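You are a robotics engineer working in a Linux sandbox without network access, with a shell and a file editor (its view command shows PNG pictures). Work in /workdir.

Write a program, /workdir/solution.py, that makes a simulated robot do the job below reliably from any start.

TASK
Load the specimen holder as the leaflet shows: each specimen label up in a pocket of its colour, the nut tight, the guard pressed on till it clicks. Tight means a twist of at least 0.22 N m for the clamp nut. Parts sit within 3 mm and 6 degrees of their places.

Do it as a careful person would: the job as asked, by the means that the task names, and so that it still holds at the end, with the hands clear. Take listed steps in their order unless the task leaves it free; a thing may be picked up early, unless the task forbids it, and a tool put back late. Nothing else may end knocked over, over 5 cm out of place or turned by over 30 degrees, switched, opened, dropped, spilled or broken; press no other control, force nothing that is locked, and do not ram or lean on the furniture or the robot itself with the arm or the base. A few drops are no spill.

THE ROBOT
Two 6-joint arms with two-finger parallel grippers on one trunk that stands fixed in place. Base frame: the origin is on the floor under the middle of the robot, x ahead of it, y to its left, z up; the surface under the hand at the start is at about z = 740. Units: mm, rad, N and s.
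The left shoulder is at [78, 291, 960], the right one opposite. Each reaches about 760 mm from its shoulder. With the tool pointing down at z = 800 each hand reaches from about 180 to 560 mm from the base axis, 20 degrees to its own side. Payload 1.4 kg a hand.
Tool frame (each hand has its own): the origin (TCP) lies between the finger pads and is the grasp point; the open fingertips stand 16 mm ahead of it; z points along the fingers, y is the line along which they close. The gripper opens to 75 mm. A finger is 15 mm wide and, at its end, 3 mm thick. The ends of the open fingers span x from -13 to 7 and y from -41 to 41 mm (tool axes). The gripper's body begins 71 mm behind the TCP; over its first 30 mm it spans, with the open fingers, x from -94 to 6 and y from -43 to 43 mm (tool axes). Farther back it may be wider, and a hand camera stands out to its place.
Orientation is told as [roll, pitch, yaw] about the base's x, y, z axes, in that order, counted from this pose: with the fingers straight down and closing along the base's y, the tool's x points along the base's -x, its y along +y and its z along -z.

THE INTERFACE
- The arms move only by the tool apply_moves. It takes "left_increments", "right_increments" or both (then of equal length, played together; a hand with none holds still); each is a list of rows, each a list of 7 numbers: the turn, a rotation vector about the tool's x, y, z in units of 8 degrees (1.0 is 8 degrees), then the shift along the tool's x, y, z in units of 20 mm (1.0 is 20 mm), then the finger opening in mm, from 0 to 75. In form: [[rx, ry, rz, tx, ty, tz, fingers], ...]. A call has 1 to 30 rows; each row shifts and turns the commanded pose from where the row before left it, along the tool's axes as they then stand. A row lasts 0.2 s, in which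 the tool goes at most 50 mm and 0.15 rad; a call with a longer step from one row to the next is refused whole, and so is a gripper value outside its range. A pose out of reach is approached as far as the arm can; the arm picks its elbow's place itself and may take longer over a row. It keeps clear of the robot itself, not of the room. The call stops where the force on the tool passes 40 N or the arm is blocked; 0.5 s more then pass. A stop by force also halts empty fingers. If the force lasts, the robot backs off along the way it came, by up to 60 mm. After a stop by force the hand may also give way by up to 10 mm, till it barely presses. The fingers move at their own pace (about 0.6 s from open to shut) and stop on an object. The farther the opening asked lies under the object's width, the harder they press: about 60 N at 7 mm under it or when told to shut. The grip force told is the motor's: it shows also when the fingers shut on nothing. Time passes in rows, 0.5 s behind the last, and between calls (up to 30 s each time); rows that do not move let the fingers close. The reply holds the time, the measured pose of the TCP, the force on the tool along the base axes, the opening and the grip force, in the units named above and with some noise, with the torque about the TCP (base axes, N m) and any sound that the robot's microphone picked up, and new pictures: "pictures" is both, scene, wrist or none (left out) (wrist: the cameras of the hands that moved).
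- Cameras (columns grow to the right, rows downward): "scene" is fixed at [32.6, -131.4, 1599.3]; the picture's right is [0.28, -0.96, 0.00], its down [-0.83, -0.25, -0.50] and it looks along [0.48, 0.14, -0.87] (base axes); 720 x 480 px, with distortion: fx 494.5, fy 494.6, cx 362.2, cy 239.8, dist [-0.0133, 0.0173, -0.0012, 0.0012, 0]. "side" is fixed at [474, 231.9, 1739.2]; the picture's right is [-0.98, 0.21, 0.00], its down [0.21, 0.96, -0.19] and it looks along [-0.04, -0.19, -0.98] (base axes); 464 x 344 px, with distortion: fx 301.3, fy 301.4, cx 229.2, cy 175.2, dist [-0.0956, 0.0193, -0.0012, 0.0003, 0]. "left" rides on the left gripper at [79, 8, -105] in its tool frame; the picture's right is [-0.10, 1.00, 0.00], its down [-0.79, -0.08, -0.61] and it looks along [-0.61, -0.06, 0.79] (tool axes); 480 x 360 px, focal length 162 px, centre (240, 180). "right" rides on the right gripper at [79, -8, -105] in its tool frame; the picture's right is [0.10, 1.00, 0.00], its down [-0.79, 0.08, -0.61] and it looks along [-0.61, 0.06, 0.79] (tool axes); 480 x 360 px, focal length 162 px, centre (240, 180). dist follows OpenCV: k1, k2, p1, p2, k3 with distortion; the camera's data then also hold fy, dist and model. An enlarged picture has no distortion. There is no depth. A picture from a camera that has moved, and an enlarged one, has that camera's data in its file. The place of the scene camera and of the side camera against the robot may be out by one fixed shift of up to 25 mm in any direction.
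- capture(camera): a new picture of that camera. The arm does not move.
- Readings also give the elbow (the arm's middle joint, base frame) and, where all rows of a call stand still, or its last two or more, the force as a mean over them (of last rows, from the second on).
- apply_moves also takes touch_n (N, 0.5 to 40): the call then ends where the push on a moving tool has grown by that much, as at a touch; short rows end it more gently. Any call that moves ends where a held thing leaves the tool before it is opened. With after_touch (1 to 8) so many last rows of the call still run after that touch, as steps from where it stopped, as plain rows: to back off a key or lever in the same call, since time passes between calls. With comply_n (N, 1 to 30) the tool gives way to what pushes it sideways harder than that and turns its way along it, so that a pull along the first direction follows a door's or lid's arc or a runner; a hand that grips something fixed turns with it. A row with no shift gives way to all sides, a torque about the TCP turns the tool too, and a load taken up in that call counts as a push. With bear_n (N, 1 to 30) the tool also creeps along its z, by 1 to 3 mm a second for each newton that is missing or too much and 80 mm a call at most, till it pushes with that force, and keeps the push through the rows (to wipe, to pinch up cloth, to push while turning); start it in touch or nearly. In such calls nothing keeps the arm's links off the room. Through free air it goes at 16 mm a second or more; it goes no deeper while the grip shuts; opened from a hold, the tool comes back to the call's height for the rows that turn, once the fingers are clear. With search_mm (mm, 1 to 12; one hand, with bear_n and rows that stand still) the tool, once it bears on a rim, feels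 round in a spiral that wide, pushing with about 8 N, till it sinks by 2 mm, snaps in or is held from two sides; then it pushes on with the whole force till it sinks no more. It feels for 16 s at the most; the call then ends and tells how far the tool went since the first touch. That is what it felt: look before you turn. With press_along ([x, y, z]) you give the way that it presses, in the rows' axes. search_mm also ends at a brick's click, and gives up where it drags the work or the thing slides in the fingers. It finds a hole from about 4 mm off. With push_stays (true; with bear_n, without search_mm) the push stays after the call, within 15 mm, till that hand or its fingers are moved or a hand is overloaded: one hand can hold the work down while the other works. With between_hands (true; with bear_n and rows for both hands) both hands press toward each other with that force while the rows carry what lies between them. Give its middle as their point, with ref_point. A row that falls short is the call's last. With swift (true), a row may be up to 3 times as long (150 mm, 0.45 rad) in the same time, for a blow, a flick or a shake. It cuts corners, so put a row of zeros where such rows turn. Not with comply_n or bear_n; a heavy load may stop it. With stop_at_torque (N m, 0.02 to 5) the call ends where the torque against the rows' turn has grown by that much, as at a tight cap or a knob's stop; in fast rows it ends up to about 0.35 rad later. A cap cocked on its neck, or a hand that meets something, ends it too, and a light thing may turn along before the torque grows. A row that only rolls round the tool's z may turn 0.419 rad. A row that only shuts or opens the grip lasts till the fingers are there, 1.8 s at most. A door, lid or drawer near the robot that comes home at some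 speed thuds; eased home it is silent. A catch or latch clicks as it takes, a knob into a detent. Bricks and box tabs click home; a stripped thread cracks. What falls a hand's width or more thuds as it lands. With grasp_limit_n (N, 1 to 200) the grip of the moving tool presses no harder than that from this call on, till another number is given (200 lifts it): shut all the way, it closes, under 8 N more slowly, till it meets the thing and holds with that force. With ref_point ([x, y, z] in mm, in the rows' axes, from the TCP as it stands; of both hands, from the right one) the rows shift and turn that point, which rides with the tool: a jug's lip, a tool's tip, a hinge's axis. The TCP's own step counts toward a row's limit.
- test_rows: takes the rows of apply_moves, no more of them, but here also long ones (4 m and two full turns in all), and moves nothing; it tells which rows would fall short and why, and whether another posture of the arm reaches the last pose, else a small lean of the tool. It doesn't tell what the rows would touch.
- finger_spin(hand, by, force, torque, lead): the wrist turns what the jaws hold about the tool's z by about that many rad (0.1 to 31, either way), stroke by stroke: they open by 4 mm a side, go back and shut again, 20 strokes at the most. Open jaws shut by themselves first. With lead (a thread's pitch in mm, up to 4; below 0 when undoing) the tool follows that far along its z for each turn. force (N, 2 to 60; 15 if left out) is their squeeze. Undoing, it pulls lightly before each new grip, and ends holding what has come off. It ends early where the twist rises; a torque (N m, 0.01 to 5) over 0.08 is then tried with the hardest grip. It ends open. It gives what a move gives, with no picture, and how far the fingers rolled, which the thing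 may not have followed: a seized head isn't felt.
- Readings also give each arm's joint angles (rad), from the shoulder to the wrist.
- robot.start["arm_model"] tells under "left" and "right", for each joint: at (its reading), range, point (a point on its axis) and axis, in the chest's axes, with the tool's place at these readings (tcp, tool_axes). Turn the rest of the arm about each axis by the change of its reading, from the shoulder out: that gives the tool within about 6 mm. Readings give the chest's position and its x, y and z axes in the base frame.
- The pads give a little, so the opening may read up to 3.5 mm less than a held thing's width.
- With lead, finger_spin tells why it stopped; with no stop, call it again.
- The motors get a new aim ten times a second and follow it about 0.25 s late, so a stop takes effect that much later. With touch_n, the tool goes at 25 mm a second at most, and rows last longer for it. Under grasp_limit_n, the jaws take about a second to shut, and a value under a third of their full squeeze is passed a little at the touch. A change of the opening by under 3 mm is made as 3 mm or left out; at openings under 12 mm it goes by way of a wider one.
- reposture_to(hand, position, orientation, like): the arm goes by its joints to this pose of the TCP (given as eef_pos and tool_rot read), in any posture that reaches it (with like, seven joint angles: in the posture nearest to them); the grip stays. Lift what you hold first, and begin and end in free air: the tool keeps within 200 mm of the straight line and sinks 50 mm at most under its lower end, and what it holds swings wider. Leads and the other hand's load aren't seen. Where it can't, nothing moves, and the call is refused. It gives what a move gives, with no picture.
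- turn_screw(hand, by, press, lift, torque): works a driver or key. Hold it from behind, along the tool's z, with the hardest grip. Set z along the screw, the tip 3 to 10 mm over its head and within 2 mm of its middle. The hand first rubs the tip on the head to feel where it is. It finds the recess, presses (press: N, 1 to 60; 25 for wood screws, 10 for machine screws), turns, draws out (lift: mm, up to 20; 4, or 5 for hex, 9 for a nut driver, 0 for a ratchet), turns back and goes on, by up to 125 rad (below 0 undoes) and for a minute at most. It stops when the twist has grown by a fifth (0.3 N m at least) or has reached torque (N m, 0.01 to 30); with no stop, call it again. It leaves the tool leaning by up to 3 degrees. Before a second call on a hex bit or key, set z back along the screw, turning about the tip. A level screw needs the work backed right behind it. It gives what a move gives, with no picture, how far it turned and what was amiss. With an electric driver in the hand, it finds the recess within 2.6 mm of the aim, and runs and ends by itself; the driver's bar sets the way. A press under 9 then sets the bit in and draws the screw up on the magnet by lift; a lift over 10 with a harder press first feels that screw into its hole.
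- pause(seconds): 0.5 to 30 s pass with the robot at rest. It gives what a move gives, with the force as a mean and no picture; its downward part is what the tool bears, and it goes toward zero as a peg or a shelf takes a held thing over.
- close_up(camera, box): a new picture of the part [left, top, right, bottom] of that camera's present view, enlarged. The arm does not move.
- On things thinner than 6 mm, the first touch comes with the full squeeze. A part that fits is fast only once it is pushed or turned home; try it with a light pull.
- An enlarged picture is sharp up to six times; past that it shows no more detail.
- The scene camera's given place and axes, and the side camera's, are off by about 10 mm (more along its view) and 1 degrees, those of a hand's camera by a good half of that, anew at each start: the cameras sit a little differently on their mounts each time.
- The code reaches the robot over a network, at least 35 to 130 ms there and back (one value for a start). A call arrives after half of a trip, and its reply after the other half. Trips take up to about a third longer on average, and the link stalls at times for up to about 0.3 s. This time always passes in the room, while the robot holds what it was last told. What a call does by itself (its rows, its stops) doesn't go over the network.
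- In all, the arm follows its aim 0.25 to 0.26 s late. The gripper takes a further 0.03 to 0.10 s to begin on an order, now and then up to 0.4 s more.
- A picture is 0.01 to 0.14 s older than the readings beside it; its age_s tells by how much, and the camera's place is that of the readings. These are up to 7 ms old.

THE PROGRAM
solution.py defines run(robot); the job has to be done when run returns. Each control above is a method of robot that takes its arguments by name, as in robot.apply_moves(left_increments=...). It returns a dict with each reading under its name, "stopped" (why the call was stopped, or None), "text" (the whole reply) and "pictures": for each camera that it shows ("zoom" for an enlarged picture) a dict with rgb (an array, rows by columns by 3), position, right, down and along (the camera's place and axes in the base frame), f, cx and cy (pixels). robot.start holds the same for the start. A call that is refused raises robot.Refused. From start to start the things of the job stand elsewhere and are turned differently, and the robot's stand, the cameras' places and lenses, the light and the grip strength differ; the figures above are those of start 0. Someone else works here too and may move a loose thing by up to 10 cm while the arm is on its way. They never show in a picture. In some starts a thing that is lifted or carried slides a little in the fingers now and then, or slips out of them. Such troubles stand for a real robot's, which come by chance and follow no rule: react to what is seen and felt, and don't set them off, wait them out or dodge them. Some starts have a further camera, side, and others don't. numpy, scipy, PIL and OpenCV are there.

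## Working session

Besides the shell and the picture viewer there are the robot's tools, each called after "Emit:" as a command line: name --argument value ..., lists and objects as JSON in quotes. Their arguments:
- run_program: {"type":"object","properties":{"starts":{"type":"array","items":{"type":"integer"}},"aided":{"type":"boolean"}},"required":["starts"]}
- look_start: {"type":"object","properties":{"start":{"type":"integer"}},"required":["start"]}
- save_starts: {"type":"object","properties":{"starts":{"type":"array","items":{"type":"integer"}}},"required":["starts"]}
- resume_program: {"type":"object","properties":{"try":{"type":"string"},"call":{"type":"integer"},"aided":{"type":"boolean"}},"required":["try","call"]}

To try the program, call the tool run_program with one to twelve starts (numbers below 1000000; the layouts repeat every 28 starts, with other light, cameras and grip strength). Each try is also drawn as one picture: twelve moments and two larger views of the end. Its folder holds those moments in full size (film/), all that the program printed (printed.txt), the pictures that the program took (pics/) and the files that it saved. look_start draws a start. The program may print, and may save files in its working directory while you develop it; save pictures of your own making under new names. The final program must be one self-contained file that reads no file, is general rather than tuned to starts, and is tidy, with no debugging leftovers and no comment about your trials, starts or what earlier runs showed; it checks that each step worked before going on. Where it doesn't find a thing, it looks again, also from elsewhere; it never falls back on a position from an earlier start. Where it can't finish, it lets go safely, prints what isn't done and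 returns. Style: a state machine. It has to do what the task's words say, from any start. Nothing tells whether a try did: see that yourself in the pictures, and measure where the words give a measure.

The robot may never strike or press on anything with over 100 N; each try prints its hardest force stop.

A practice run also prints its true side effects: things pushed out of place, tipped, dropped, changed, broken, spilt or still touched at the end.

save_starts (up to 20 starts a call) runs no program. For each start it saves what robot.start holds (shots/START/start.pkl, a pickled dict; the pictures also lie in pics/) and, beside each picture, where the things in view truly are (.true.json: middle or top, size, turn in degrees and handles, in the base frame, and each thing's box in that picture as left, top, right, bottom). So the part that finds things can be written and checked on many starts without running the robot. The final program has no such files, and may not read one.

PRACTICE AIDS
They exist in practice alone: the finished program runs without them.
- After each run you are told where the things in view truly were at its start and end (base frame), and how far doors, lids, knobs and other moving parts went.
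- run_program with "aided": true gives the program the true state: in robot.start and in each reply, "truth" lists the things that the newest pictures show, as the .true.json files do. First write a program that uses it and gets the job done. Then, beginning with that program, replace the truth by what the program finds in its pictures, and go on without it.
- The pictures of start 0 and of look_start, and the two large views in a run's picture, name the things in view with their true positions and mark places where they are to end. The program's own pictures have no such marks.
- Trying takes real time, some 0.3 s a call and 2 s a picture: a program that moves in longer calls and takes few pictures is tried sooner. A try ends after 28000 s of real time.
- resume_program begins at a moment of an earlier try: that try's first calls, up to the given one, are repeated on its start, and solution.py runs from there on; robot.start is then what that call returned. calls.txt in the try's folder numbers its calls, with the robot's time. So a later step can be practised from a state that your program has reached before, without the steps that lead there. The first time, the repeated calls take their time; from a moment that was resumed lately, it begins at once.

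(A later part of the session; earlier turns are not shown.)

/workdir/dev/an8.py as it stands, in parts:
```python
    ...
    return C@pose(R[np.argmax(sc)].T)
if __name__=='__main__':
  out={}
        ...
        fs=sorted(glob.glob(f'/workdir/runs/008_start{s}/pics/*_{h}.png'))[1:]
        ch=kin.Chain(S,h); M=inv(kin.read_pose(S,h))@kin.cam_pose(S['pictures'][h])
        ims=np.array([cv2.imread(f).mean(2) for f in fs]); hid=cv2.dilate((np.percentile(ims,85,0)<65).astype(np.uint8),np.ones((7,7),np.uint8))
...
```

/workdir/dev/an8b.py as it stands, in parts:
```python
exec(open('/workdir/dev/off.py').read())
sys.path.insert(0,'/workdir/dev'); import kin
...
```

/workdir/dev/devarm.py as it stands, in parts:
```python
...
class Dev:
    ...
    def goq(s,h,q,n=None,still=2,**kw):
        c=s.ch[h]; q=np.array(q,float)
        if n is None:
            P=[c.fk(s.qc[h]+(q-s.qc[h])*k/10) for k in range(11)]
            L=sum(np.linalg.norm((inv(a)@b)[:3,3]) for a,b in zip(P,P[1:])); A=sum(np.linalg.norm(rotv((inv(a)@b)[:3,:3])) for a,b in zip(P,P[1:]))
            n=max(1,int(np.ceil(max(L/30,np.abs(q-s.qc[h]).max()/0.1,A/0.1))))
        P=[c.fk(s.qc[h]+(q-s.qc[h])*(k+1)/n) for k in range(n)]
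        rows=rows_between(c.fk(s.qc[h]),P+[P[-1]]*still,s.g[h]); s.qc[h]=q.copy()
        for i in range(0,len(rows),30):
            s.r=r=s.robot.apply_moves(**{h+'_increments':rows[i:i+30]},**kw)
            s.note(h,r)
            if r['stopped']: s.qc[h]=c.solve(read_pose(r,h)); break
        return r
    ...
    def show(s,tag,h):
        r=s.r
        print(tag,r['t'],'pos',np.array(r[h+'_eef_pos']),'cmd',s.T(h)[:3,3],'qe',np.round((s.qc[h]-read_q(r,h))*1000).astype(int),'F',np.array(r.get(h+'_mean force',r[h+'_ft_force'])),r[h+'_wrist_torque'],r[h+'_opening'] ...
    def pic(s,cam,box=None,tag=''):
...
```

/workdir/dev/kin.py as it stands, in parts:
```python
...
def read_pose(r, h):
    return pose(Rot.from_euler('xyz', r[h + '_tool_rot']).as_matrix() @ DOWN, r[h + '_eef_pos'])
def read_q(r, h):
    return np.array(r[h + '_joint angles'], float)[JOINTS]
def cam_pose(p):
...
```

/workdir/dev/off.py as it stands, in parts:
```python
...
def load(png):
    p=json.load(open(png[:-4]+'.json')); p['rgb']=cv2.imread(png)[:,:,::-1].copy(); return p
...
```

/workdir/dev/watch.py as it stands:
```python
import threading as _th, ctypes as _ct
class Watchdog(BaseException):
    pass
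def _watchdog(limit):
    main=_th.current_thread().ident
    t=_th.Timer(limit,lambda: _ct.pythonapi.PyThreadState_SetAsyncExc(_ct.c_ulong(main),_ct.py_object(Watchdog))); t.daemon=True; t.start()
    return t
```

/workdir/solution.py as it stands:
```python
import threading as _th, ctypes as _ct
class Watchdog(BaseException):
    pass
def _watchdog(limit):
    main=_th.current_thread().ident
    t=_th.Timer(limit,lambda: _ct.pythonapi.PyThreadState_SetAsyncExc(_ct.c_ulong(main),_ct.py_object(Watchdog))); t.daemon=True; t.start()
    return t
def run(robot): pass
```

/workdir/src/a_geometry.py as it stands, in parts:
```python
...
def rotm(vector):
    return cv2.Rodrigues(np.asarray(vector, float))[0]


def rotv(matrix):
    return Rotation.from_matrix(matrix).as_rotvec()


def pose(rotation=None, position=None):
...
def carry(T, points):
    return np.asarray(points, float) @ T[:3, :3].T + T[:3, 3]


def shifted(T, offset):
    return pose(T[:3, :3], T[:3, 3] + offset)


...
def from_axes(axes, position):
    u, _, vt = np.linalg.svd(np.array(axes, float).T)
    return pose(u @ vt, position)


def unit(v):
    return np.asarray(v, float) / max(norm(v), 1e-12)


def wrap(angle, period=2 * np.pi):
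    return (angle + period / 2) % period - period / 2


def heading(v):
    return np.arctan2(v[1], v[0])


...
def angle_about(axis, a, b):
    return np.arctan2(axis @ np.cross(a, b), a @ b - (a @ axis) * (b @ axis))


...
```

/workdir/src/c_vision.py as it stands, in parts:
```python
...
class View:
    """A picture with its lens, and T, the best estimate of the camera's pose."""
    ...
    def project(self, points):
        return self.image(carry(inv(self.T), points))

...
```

```bash
cd /workdir; python - <<'EOF'
s=open('/tmp/t3.py').read()
import re
s=re.sub(r"        print\(type\(L\).*\n","        log=L[3]\n",s)
open('/tmp/t3.py','w').write(s)
EOF
timeout 100 python /tmp/t3.py
```

```text
005_start0 left 122
  J 1  big+ n 9    4.7± 2.1 big- n10   -2.7± 2.6 sm+ n42    7.9± 2.7 sm- n41   -6.2± 2.8
  J 2  big+ n 3   25.0± 5.7 big- n 1  -30.1± 0.0 sm+ n40   21.5±18.3 sm- n35  -29.7±16.5
  J 3  big+ n10   13.0± 9.8 big- n10  -10.8±14.4 sm+ n43    4.4±11.6 sm- n42   -3.1±13.7
  J 4  big+ n 7   21.0± 6.7 big- n 8  -22.9± 7.0 sm+ n34   16.4±10.8 sm- n42  -17.3±15.1
  J 5  big+ n 5   15.3± 2.0 big- n 5  -13.4± 2.0 sm+ n45   13.4± 5.4 sm- n40  -12.3± 5.9
  J 6  big+ n 7   13.6± 2.3 big- n 6  -12.2± 1.3 sm+ n34   12.0± 3.6 sm- n41  -11.4± 4.2
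005_start0 right 122
  J 1  big+ n12    2.5± 2.0 big- n11   -3.8± 1.8 sm+ n43    6.3± 1.9 sm- n39   -5.4± 2.5
  J 2  big+ n 4   25.3± 3.4 big- n 1  -24.0± 0.0 sm+ n46   21.7±19.8 sm- n37  -26.0±21.0
  J 3  big+ n 9   10.5± 8.1 big- n 9  -20.7± 6.4 sm+ n39   -0.3±12.7 sm- n36  -15.8±12.8
  J 4  big+ n 4   23.3± 4.4 big- n 7  -19.4± 4.9 sm+ n44   19.2±14.3 sm- n39  -10.0±19.7
  J 5  big+ n 7   14.8± 0.9 big- n 6  -17.4± 2.2 sm+ n43   15.0± 7.8 sm- n36  -15.5± 8.5
  J 6  big+ n 7   14.0± 2.1 big- n 5  -15.9± 1.6 sm+ n34   16.3± 5.9 sm- n42  -16.7± 6.3
005_start3 left 122
  J 1  big+ n 8    5.3± 2.0 big- n10   -1.1± 2.6 sm+ n46    7.6± 2.8 sm- n39   -6.2± 2.0
  J 2  big+ n 3   20.1± 2.1 big- n 2  -35.5± 8.5 sm+ n45   21.4±21.2 sm- n39  -27.1±22.2
  J 3  big+ n 5   12.3± 5.9 big- n 5  -22.1± 5.4 sm+ n47    6.7±12.7 sm- n52  -13.6±12.1
  J 4  big+ n 5   17.2± 3.1 big- n11  -19.7± 4.3 sm+ n47   16.3±15.4 sm- n39  -17.2±13.5
  J 5  big+ n 3   19.3± 1.0 big- n 3  -14.8± 1.1 sm+ n41   16.6± 6.5 sm- n37  -18.0± 8.8
  J 6  big+ n 9   13.5± 2.4 big- n 6  -12.5± 2.8 sm+ n33   10.0± 2.9 sm- n43  -10.1± 4.3
005_start3 right 122
  J 1  big+ n12    4.9± 2.1 big- n10   -3.4± 1.2 sm+ n43    8.7± 2.8 sm- n38   -8.0± 3.0
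  J 2  big+ n 2   21.9± 1.1 big- n 2  -25.7± 0.8 sm+ n41   23.3±15.3 sm- n34  -27.2±24.3
  J 3  big+ n 8    9.5± 8.9 big- n11  -21.9± 6.4 sm+ n43   -2.8±13.5 sm- n36  -16.8± 9.6
  J 4  big+ n 2   31.6± 0.1 big- n 6  -21.5± 2.8 sm+ n48   20.1±11.1 sm- n40  -11.3±13.3
  J 5  big+ n 6   16.6± 1.3 big- n 6  -17.8± 1.2 sm+ n43   16.6± 4.4 sm- n33  -16.3± 6.9
  J 6  big+ n 7   12.7± 2.5 big- n 7  -13.9± 1.1 sm+ n38   11.6± 3.2 sm- n40  -11.8± 3.3
007_start0 left 11
  J 1  big+ n 3    2.5±13.5 big- n 4   -9.6±70.3 sm+ n 2   -5.2± 5.5 sm- n 1  -16.9± 0.0
  J 2  big+ n 5  652.7±282.7 big- n 3  -26.1±345.8 sm+ n 1  -16.1± 0.0 sm- n 1  -22.3± 0.0
  J 3  big+ n 3    8.6±286.8 big- n 4 -424.9±198.3 sm+ n 3  -18.5±201.4 sm- n 0            
  J 4  big+ n 4  243.4±109.9 big- n 3  -23.0±161.8 sm+ n 0             sm- n 3    6.4±121.4
  J 5  big+ n 2  -18.0±27.5 big- n 2   75.5±91.1 sm+ n 2   -1.3± 1.1 sm- n 2    8.7± 5.0
  J 6  big+ n 2   10.1± 2.2 big- n 2  -16.7± 3.4 sm+ n 1    4.5± 0.0 sm- n 3    9.8±26.0
007_start0 right 14
  J 1  big+ n 1    2.7± 0.0 big- n 3   -7.5± 1.9 sm+ n 1   -7.6± 0.0 sm- n 1   -4.1± 0.0
  J 2  big+ n 3   18.1±13.0 big- n 4  -25.2± 6.1 sm+ n 0             sm- n 0            
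  J 3  big+ n 4   15.9±16.5 big- n 3  -15.8±37.7 sm+ n 0             sm- n 0            
  J 4  big+ n 3   17.7±12.2 big- n 4  -22.7± 5.5 sm+ n 0             sm- n 0            
  J 5  big+ n 0             big- n 0             sm+ n 2   -0.8± 9.5 sm- n 3    6.8± 6.9
  J 6  big+ n 0             big- n 1  -17.2± 0.0 sm+ n 1  -14.3± 0.0 sm- n 3   -7.0± 8.9
```

```bash
cd /workdir; cat > src/b_belief.py <<'EOF'
# ----------------------------------------------------------------------------
# One Kalman filter holds all that is uncertain: the arms' and cameras' errors and the parts' poses
# ----------------------------------------------------------------------------

def twist(T):
    return np.append(rotv(T[:3, :3]), T[:3, 3])


class Unknown:
    """A pose, or six joint angles, with its place in the filter's covariance."""

    def __init__(self, value, first):
        self.value, self.index = np.array(value, float), np.arange(first, first + 6)

    def stepped(self, step):
        return self.value + step if self.value.ndim == 1 else self.value @ pose(rotm(step[:3]), step[3:])


class Belief:
    def __init__(self):
        self.P, self.unknowns = np.zeros((0, 0)), []

    def add(self, value, sigmas):
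        unknown = Unknown(value, len(self.P))
        self.unknowns.append(unknown)
        self.P = np.pad(self.P, (0, 6))
        self.loosen(unknown, sigmas)
        return unknown

    def loosen(self, unknown, sigmas, keep=1.0):
        """Adds doubt; keep is the share of what was known that still holds."""
        self.P[unknown.index] *= np.reshape(keep, (-1, 1))
        self.P[:, unknown.index] *= keep
        self.P[unknown.index, unknown.index] += np.square(sigmas)

    def reset(self, unknown, value, sigmas):
        unknown.value = value.copy()
        self.loosen(unknown, sigmas, keep=0.0)

    def linearise(self, predict, unknowns):
        """The pose that predict gives, and its Jacobian in that pose's own axes."""
        T = predict()
        back, A = inv(T), np.zeros((6, len(self.P)))
        for unknown in unknowns:
            value = unknown.value
            for column, step in zip(unknown.index, 1e-5 * np.eye(6)):
                unknown.value = unknown.stepped(step)
                D = back @ predict()
                A[:, column] = np.array([D[2, 1], D[0, 2], D[1, 0], *D[:3, 3]]) / 1e-5
                unknown.value = value
        return T, A

    def doubt(self, predict, unknowns):
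        T, A = self.linearise(predict, unknowns)
        return T, A @ self.P @ A.T

    def update(self, predict, unknowns, seen, information, pull=0.0):
        """Takes in a measurement of the predicted pose, given in information form about seen."""
        before, step = [u.value for u in self.unknowns], np.zeros(len(self.P))
        for _ in range(3):
            T, A = self.linearise(lambda: inv(seen) @ predict(), unknowns)
            A = np.kron(np.eye(2), T[:3, :3]) @ A
            gain = self.P @ A.T @ np.linalg.inv(np.eye(6) + information @ A @ self.P @ A.T)
            step = gain @ (pull - information @ (twist(T) - A @ step))
            for unknown, value in zip(self.unknowns, before):
                unknown.value = value
                unknown.value = unknown.stepped(step[unknown.index])
        self.P -= gain @ information @ A @ self.P
        self.P = (self.P + self.P.T) / 2


EOF
cat > src/e_arm.py <<'EOF'
# ----------------------------------------------------------------------------
# The arms
# ----------------------------------------------------------------------------

JOINTS = [0, 1, 3, 4, 5, 6]
STIFFNESS = np.array([80.0, 80.0, 80.0, 10.0, 10.0, 10.0]) * 1000      # N mm / rad
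FRICTION_LAG = np.array([6.0, 26.0, 16.0, 20.0, 16.0, 13.0]) / 1000    # rad that a joint trails its aim
STICK_SLIP = np.array([2.0, 3.5, 3.5, 4.0, 3.0, 3.0]) / 1000
BACKLASH = rad([0.17, 0.07, 0.01, 0.03, 0.14, 0.07])
JOINT_PLAY = rad([0.1, 0.15, 0.15, 0.25, 0.2, 0.2])


class Trouble(Exception):
    """A step did not work out."""


class Chain:
    """Kinematics of one arm: a vertical axis, three parallel ones, and a wrist of two."""

    def __init__(self, start, hand):
        model = start["arm_model"][hand]
        chest = from_axes(start["chest axes"], start["chest position"])
        self.q0, self.limits = np.array(model["at"])[JOINTS], np.array(model["range"])[JOINTS]
        self.points = carry(chest, np.array(model["point"])[JOINTS])
        self.axes = np.array([unit(chest[:3, :3] @ a) for a in np.array(model["axis"])[JOINTS]])
        self.T0 = chest @ from_axes(model["tool_axes"], model["tcp"])
        along = np.linalg.lstsq(self.axes[4:].T, self.points[5] - self.points[4], rcond=None)[0]
        wrist = self.points[4] + along[0] * self.axes[4]
        self.wrist = carry(inv(self.T0), wrist)
        outward = np.cross(self.axes[1], UP)
        self.heading = heading(outward)
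        flat = [complex((p - self.points[0]) @ outward, p[2]) for p in (*self.points[1:4], wrist)]
        self.links = np.diff([0] + flat)
        way = np.sign(np.cross(self.T0[:3, 2], self.axes[1]) @ self.axes[4])
        self.wrist_axis = way * complex(self.axes[4] @ outward, self.axes[4][2])

    def frames(self, q):
        """The tool's pose, and each joint's axis and a point on it."""
        R, p, axes, points = np.eye(3), np.zeros(3), [], []
        for axis, point, angle in zip(self.axes, self.points, q - self.q0):
            axes.append(R @ axis)
            points.append(R @ point + p)
            R = R @ rotm(axis * angle)
            p = points[-1] - R @ point
        return pose(R, p) @ self.T0, np.array(axes), np.array(points)

    def tool(self, q):
        return self.frames(q)[0]

    def jacobian(self, q, point):
        """How a point of the tool turns (rows 0 to 2) and shifts (3 to 5) with the joints."""
        T, axes, points = self.frames(q)
        return np.vstack([axes.T, np.cross(axes, carry(T, point) - points).T])

    def solve(self, T):
        """Joint angles for a tool pose, elbow up; None if it is too far."""
        wrist = carry(T, self.wrist)
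        bearing = heading(wrist - self.points[0])
        outward = np.array([np.cos(bearing), np.sin(bearing), 0.0])
        axis = np.cross(T[:3, 2], [-outward[1], outward[0], 0.0])
        pitch = np.angle(complex(axis @ outward, axis[2]) / self.wrist_axis)
        shoulder, upper, fore, last = self.links
        span = complex((wrist - self.points[0]) @ outward, wrist[2]) - last * np.exp(1j * pitch) - shoulder
        cosine = (abs(span) ** 2 + abs(upper) ** 2 - abs(fore) ** 2) / (2 * abs(span) * abs(upper))
        if abs(cosine) >= 1:
            return None
        elbow = abs(upper) * np.exp(1j * (np.angle(span) + np.arccos(cosine)))
        raised, bent = np.angle(elbow / upper), np.angle((span - elbow) / fore)
        dq = np.array([wrap(bearing - self.heading) * self.axes[0][2], -raised, raised - bent, bent - pitch, 0, 0])
        rest = (rotm(self.axes[0] * dq[0]) @ rotm(self.axes[1] * -pitch)).T @ T[:3, :3] @ self.T0[:3, :3].T
        dq[4] = angle_about(self.axes[4], self.axes[5], rest @ self.axes[5])
        dq[5] = angle_about(self.axes[5], self.axes[4], rotm(self.axes[4] * dq[4]).T @ rest @ self.axes[4])
        q = self.q0 + dq
        q[5] = wrap(q[5])
        return q

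    def margin(self, q):
        """How far the joints are from their limits and the elbow from being stretched."""
        return min((q - self.limits[:, 0]).min(), (self.limits[:, 1] - q).min(), 0.5 * (q[2] - 0.36))


class Arm:
    """One arm. Poses are true ones, as far as the filter knows them; q is what the motors read."""

    def __init__(self, robot, hand, belief):
        self.robot, self.hand, self.belief = robot, hand, belief
        self.chain = Chain(robot.start, hand)
        self.base = belief.add(pose(position=self.chain.points[0]), [0.004, 0.015, 0.004, 12, 5, 3])
        self.offsets = belief.add(np.zeros(6), rad([0.6, 0.8, 0.8, 3.0, 2.5, 1.5]))
        self.play = belief.add(np.zeros(6), JOINT_PLAY)
        self.unknowns = [self.base, self.offsets, self.play]
        self.q, self.slack = self.chain.q0.copy(), np.zeros(6)
        self.lag = np.stack([np.zeros(6), FRICTION_LAG], 1)
        self.lag_doubt = np.array([np.diag([0.004, 0.2 * lag]) ** 2 for lag in FRICTION_LAG])
        self.load = 0.0
        self.read(robot.start)
        self.aim, self.side, self.jaws = self.q.copy(), np.zeros(6), self.opening

    def read(self, reply):
        self.reply, self.opening = reply, reply[self.hand + "_opening"]
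        self.told = pose(Rotation.from_euler("xyz", reply[self.hand + "_tool_rot"]).as_matrix() @ POINTING_DOWN,
                         reply[self.hand + "_eef_pos"])
        q = np.array(reply[self.hand + "_joint angles"], float)[JOINTS]
        T = self.chain.tool(q)
        miss = np.append(rotv(self.told[:3, :3] @ T[:3, :3].T), self.told[:3, 3] - T[:3, 3])
        weights = np.repeat([2000.0, 10.0], 3)
        J = self.chain.jacobian(q, np.zeros(3)) * weights[:, None]
        q = q + np.linalg.solve(J.T @ J + 2e6 * np.eye(6), J.T @ (weights * miss))
        keep = np.exp(-np.abs(q - self.q) / 0.15)
        self.play.value = self.play.value * keep
        self.belief.loosen(self.play, JOINT_PLAY * np.sqrt(1 - keep ** 2), keep)
        self.slack = np.clip(self.slack + self.q - q, -BACKLASH, BACKLASH)
        self.q = q

    def error(self):
        return self.offsets.value + self.play.value + self.slack

    def footing(self):
        return self.base.value @ pose(position=-self.chain.points[0])

    def tool(self, q=None):
        return self.footing() @ self.chain.tool((self.q if q is None else q) + self.error())

    def solve(self, T, margin=0.0):
        """The readings at which the tool is truly at T; None if that is out of reach."""
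        q = self.chain.solve(inv(self.footing()) @ T)
        if q is not None and self.chain.margin(q - self.error()) >= margin:
            return q - self.error()
        return None

    def force(self):
        return np.array(self.reply.get(self.hand + "_mean force", self.reply[self.hand + "_ft_force"]), float)

    def resync(self):
        """Makes the robot's commanded pose equal to the measured one."""
        turn = Rotation.from_matrix(self.told[:3, :3] @ POINTING_DOWN).as_euler("xyz")
        self.aim = self.q.copy()
        self.read(self.robot.reposture_to(hand=self.hand, position=self.told[:3, 3].tolist(), orientation=turn.tolist(),
                                          like=list(self.reply[self.hand + "_joint angles"])))

    def send(self, aims, **options):
        """Commands the joints through aims, a row each; returns why the robot stopped, or None."""
        rows, last = [], self.chain.tool(self.aim)
        for aim in aims:
            parts = 1
            D = inv(last) @ self.chain.tool(aim)
            parts = 1 + int(max(norm(D[:3, 3]) / 45, norm(rotv(D[:3, :3])) / 0.135))
            for k in range(1, parts + 1):
                T = self.chain.tool(self.aim + (aim - self.aim) * k / parts)
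                D, last = inv(last) @ T, T
                rows.append([*(rotv(D[:3, :3]) / rad(8)).tolist(), *(D[:3, 3] / 20).tolist(), float(self.jaws)])
            self.aim = aim
        for first in range(0, len(rows), 30):
            self.read(self.robot.apply_moves(**{self.hand + "_increments": rows[first:first + 30]}, **options))
            if self.reply["stopped"]:
                self.aim = self.q.copy()
                return self.reply["stopped"]
        return None

    def give(self, q, force):
        """The extra aim that makes the tool exert a force."""
        return self.chain.jacobian(q, np.zeros(3))[3:].T @ force / STIFFNESS

    def aims_for(self, path):
        """Aims that lead each joint by its friction and the load, so that it follows the path."""
        aims, last, asked = [], self.q, np.zeros(6, bool)
        for q in path:
            moving = np.abs(q - last) > 0.0008
            self.side, last, asked = np.where(moving, np.sign(q - last), self.side), np.where(moving, q, last), asked | moving
            aim = q + self.lag[:, 0] + self.side * self.lag[:, 1] + self.give(q, self.load * UP)
            aim = np.clip(np.where(asked, aim, self.aim), self.chain.limits[:, 0] + 0.01, self.chain.limits[:, 1] - 0.01)
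            aims.append(aim)
        return aims, asked

    def follow(self, path, still=2):
        """Moves through free air along a path of joint angles, and learns the friction from it."""
        start = self.q
        aims, asked = self.aims_for(path)
        stopped = self.send(aims + aims[-1:] * still)
        if stopped:
            raise Trouble(f"the {self.hand} arm was stopped: {stopped}")
        lead = self.aim - self.q - self.give(self.q, self.load * UP)
        for j in np.flatnonzero(asked):
            h, P = np.array([1.0, self.side[j]]), self.lag_doubt[j]
            P[0, 0] += 0.0015 ** 2 + (0.01 * norm(self.q - start)) ** 2
            gain = P @ h / (h @ P @ h + STICK_SLIP[j] ** 2)
            self.lag[j] += gain * np.clip(lead[j] - h @ self.lag[j], -0.02, 0.02)
            P -= np.outer(gain, h @ P)

    def joint_path(self, q, start=None, pace=30.0):
        start = self.q if start is None else start
        places = [self.chain.tool(start + (q - start) * s)[:3, 3] for s in np.linspace(0, 1, 5)]
        count = 1 + int(max(norm(np.diff(places, axis=0), axis=1).sum(), 300 * np.abs(q - start).max()) / pace)
        return [start + (q - start) * (k + 1) / count for k in range(count)]

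    def correction(self, goal, point, weights):
        """The step of the fewest joints that brings a tool point to its goal, given that each joint moves in jerks."""
        T = self.tool()
        miss = weights * np.append(rotv(goal[:3, :3] @ T[:3, :3].T), carry(goal, point) - carry(T, point))
        J = weights[:, None] * self.chain.jacobian(self.q + self.error(), point)
        jerk = (J ** 2).sum(0) * STICK_SLIP ** 2
        best, cost = np.zeros(6), miss @ miss
        for choice in range(1, 64):
            use = (choice >> np.arange(6)) & 1 > 0
            step = np.zeros(6)
            step[use] = np.linalg.solve(J[:, use].T @ J[:, use] + 400 * np.eye(use.sum()), J[:, use].T @ miss)
            left = miss - J @ step
            if left @ left + jerk[use].sum() < cost and self.chain.margin(self.q + step) > 0:
                best, cost = step, left @ left + jerk[use].sum()
        return best

    def settle(self, goal, point, across=0.8, upward=2.0, turn=0.025, rounds=4):
        """Corrects the pose until a tool point is within the given distances of its goal."""
        weights = 1 / np.array([turn, turn, turn, across, across, upward])
        for _ in range(rounds):
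            step = self.correction(goal, point, weights)
            T = self.tool()
            miss = weights * np.append(rotv(goal[:3, :3] @ T[:3, :3].T), carry(goal, point) - carry(T, point))
            if max(norm(miss[:3]), norm(miss[3:5]), abs(miss[5])) < 1 or not step.any():
                break
            self.follow(self.joint_path(self.q + step, pace=15.0))

    def grip(self, opening, **options):
        self.jaws = float(np.clip(opening, 0, 75))
        self.send([self.aim] * 3, **options)


def tool_pose(position, bearing, tilt, roll=0.0):
    """The tool pointing down, then tilted toward the bearing and rolled about its own axis."""
    return pose(rotm([0, 0, bearing]) @ rotm([0, -tilt, 0]) @ POINTING_DOWN @ rotm([0, 0, roll]), position)


EOF
cat > /tmp/exp.py <<'EOF'
import pickle
def run(robot):
    _watchdog(400)
    np.set_printoptions(precision=1,suppress=True,linewidth=200)
    B=Belief(); A={h:Arm(robot,h,B) for h in('left','right')}; log=[]; rng=np.random.default_rng(5)
    for a in A.values():
        f=a.follow
        def follow(path,still=2,a=a,f=f):
            q0=a.q.copy(); aim0=a.aim.copy(); lag=a.lag.copy(); f(path,still)
            log.append(dict(h=a.hand,q0=q0,aim0=aim0,want=path[-1],prev=path[-2] if len(path)>1 else q0,q=a.q.copy(),aim=a.aim.copy(),side=a.side.copy(),lag=lag,F=a.force(),n=len(path)))
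        a.follow=follow
    try:
        for h,a in A.items():
            a.resync(); r=robot.close_up(camera=h,box=[140,105,340,255])
        print(list(r.keys()))
        park={'left':tool_pose([250,520,960],0.8,0),'right':tool_pose([250,-480,960],-0.7,0)}
        for h,o in(('left','right'),('right','left')):
            a=A[h]; A[o].follow(A[o].joint_path(A[o].solve(park[o])))
            for r,t in((380,20),(520,25),(600,35),(660,45)):
                az=(-0.65 if h=='left' else 0.9)+rng.uniform(-.1,.1); p=a.chain.points[0]+r*np.array([np.cos(az),np.sin(az),0]); p[2]=935
                G=tool_pose(p,az+rng.uniform(-.3,.3),rad(t)); 
                if a.solve(G) is None: print('no',r); continue
                a.follow(a.joint_path(a.solve(G))); s=f'{h} {r} arrive {a.tool()[:3,3]-G[:3,3]}'
                for dz in(-35,-12):
                    G=shifted(G,[*(rng.normal(0,3,2)*(dz<-20)),dz]); a.follow(a.joint_path(a.solve(G),pace=10)); n=len(log); s+=f' down {a.tool()[:3,3]-G[:3,3]}'
                    a.settle(G,np.array([0,0,16.])); s+=f' settle{len(log)-n} {carry(a.tool(),[0,0,16])-carry(G,[0,0,16])}'
                print(s)
            print(h,'lag',a.lag.T*1e3)
            a.follow(a.joint_path(a.solve(park[h])))
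        a=A['right']
        if 'side' in robot.start['pictures']:
            v=View(robot.start['pictures']['side'])
            a.grip(40)
            for roll in(0,rad(90),rad(-90)):
                G=tool_pose([480,-20,1150],0.6,rad(80),roll); q=a.solve(G); a.follow(a.joint_path(q))
                u=v.project(carry(a.tool(),[-20,0,-50])); robot.close_up(camera='side',box=[int(u[0]-76),int(u[1]-57),int(u[0]+76),int(u[1]+57)]); print(a.told.tolist())
    finally:
        pickle.dump(log,open('log.pkl','wb'))
EOF
cat src/[a-e]_*.py dev/watch.py /tmp/exp.py > solution.py; cat > dev/fake.py <<'EOF'
# kinematic stand-in robot for syntax checks
import pickle,sys,numpy as np
sys.path.insert(0,'/workdir/dev'); import kin
from scipy.spatial.transform import Rotation as Rot
class Fake:
    class Refused(Exception): pass
    def __init__(s,n):
        s.start=pickle.load(open(f'/workdir/shots/{n}/start.pkl','rb')); s.ch={h:kin.Chain(s.start,h) for h in('left','right')}
        s.T={h:kin.read_pose(s.start,h) for h in s.ch}; s.q={h:s.ch[h].q0.copy() for h in s.ch}; s.g={h:75 for h in s.ch}; s.calls=0
    def reply(s,**k):
        s.calls+=1; assert s.calls<5000
        r=dict(stopped=None,text='',t=0,pictures={},**k)
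        for h in s.ch:
            T=s.ch[h].fk(s.q[h]); r[h+'_eef_pos']=T[:3,3].round(1).tolist(); r[h+'_tool_rot']=Rot.from_matrix(T[:3,:3]@kin.DOWN).as_euler('xyz').round(3).tolist()
            r[h+'_joint angles']=np.insert(s.q[h],2,0).round(3).tolist(); r[h+'_opening']=s.g[h]; r[h+'_ft_force']=[0,0,0]; r[h+'_grip_force']=0; r[h+'_wrist_torque']=[0,0,0]
        return r
    def apply_moves(s,**k):
        for h in s.ch:
            rows=k.get(h+'_increments',[]); assert len(rows)<=30
            for r in rows:
                v=np.radians(8)*np.array(r[:3]); t=20*np.array(r[3:6]); assert np.linalg.norm(v)<=.15 and np.linalg.norm(t)<=50,r
                s.T[h]=s.T[h]@kin.pose(kin.rotm(v),t); s.g[h]=r[6]; a=s.ch[h].solve(s.T[h]); assert a is not None
                b=np.array([6,27,16,21,16,13])/1e3; s.q[h]=np.clip(s.q[h],a-b,a+b)
        return s.reply()
    def reposture_to(s,hand,position,orientation,like=None):
        s.T[hand]=kin.pose(Rot.from_euler('xyz',orientation).as_matrix()@kin.DOWN,position); return s.reply()
    def capture(s,camera):
        r=s.reply(); r['pictures']={camera:s.start['pictures'][camera]}; return r
    def close_up(s,camera,box):
        r=s.reply(); r['pictures']={'zoom':s.start['pictures'][camera]}; return r
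if __name__=='__main__':
    import os; os.chdir('/tmp'); g={}; exec(compile(open('/workdir/solution.py').read(),'solution.py','exec'),g); g['run'](Fake(int(sys.argv[1])))
EOF
timeout 100 python dev/fake.py 0 2>&1 | cut -c1-200
```

```text
['stopped', 'text', 't', 'pictures', 'left_eef_pos', 'left_tool_rot', 'left_joint angles', 'left_opening', 'left_ft_force', 'left_grip_force', 'left_wrist_torque', 'right_eef_pos', 'right_tool_rot', '
left 380 arrive [0.2 0.6 0.9] down [-0.  -0.   0.1] settle0 [-0.  -0.   0.1] down [-0.  0.  0.] settle0 [-0.  0.  0.]
left 520 arrive [0.9 0.4 0.1] down [-2.5 -2.1 -2.1] settle2 [-0.3  0.1  0.3] down [0.6 0.6 1.2] settle1 [0.3 0.4 1.2]
no 600
no 660
left lag [[-0.2 -0.3  0.5 -0.7 -0.4 -0.3]
 [ 6.  26.9 16.  20.7 16.1 12.9]]
right 380 arrive [ 1.6 -1.4  1.6] down [0.1 0.1 0.1] settle0 [0.1 0.1 0.1] down [-0.  -0.  -0.1] settle0 [-0.  -0.  -0.1]
right 520 arrive [-0.4  1.   0.1] down [-0.  -0.6 -0.1] settle0 [-0.  -0.6 -0.1] down [ 0.3 -0.3 -0.1] settle0 [ 0.3 -0.3 -0.1]
no 600
no 660
right lag [[ 0.1  1.4 -1.3  0.6  0.1 -0.2]
 [ 6.  26.4 16.  20.6 15.9 12.9]]
[[-0.14353211252198889, -0.5646424733950353, 0.8127591340079248, 480.1], [-0.098195601355334, 0.8253356149096782, 0.5560384398907394, -21.1], [-0.984761979642512, 0.0, -0.17390757157340947, 1150.4], [
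[[-0.5685942585274673, 0.14199916127102696, 0.8102695893145226, 478.7], [0.8226175108578309, 0.09695247134109869, 0.5602683724171126, -18.6], [0.000999999833333265, 0.9851073324766083, -0.171937615143
[[0.563983929599671, -0.14390796640862924, 0.8131498166742993, 480.5], [-0.8257833415361726, -0.095899143123782, 0.5557744391292908, -21.0], [-0.001999998666667002, -0.9849334249340195, -0.17292237695
```

```bash
cd /workdir; cat > /tmp/t4.py <<'EOF'
exec(open('/workdir/dev/off.py').read())
S=pickle.load(open('/workdir/shots/0/start.pkl','rb')); c=Chain(S,'left'); print(np.abs(c.links),c.links[0],c.limits.T)
for z in(765,800,850,880,920,1000):
    s=''
    for t in(0,10,20,30,40,45,50,55,60):
        ok=[r for r in range(100,800,5) if (q:=c.solve(tool_pose([60+r,300,z],0,rad(t)))) is not None and c.margin(q)>0.03]
        s+=f' {t}:{ok[0]}-{ok[-1]}' if ok else f' {t}:none'
    print(z,s)
EOF
timeout 100 python /tmp/t4.py
```

```text
[960.21 264.04 252.21  74.05] (20.03696500451894+960j) [[-2.58 -1.54  0.03 -1.54  0.03 -2.06]
 [ 3.02  2.06  3.05  1.54  3.11  2.06]]
765  0:100-485 10:100-530 20:145-570 30:190-615 40:235-650 45:255-670 50:270-685 55:285-705 60:315-715
800  0:100-480 10:100-525 20:110-565 30:165-610 40:220-650 45:245-670 50:265-685 55:285-705 60:300-720
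850  0:100-470 10:100-510 20:100-555 30:100-600 40:115-640 45:140-660 50:230-680 55:260-700 60:290-715
880  0:100-460 10:100-505 20:100-545 30:100-590 40:105-635 45:130-655 50:150-675 55:170-695 60:260-710
920  0:100-435 10:100-490 20:100-530 30:100-575 40:100-625 45:105-645 50:130-665 55:155-685 60:175-705
1000  0:110-340 10:100-430 20:100-490 30:100-535 40:100-585 45:100-610 50:100-635 55:115-655 60:125-680
```

```bash
cd /workdir; sed -i 's/p\[2\]=935/p[2]=895/; s/(600,35),(660,45)/(590,35),(640,45)/' /tmp/exp.py; sed -i 's/            parts = 1\n//' src/e_arm.py; python - <<'EOF'
s=open('/workdir/src/e_arm.py').read().replace("            parts = 1\n",""); open('/workdir/src/e_arm.py','w').write(s)
s=open('/tmp/exp.py').read().replace("print(list(r.keys()))","").replace("print(a.told.tolist())","log.append(a.told)"); open('/tmp/exp.py','w').write(s)
EOF
cat src/[a-e]_*.py dev/watch.py /tmp/exp.py > solution.py; timeout 100 python dev/fake.py 0 2>&1 | cut -c1-60
```

```text
left 380 arrive [0.2 0.5 1. ] down [ 0. -0.  0.] settle0 [ 0
left 520 arrive [ 0.9  0.3 -0.1] down [-2.2 -2.2  0. ] settl
left 590 arrive [ 1.8  1.9 -0.2] down [-0.2  0.1  0.1] settl
left 640 arrive [-1.8 -2.4 -0.4] down [-0.3  0.2 -2.2] settl
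left lag [[-0.1 -0.2  0.6 -0.8 -0.5 -0. ]
 [ 6.  26.8 15.7 20.6 15.9 13. ]]
right 380 arrive [ 1.8 -1.   1.7] down [-0.3  0.3 -0. ] sett
right 520 arrive [0.3 0.4 0.1] down [-0.6 -0.1 -0.1] settle0
right 590 arrive [ 1.5 -0.8  0.1] down [-1.5  0.3 -2.3] sett
right 640 arrive [-1.   1.2  0.2] down [ 1.4 -1.9 -1.7] sett
right lag [[ 0.1  0.9 -1.7  1.   0.   0. ]
 [ 6.  26.9 16.3 21.  15.9 13. ]]
```

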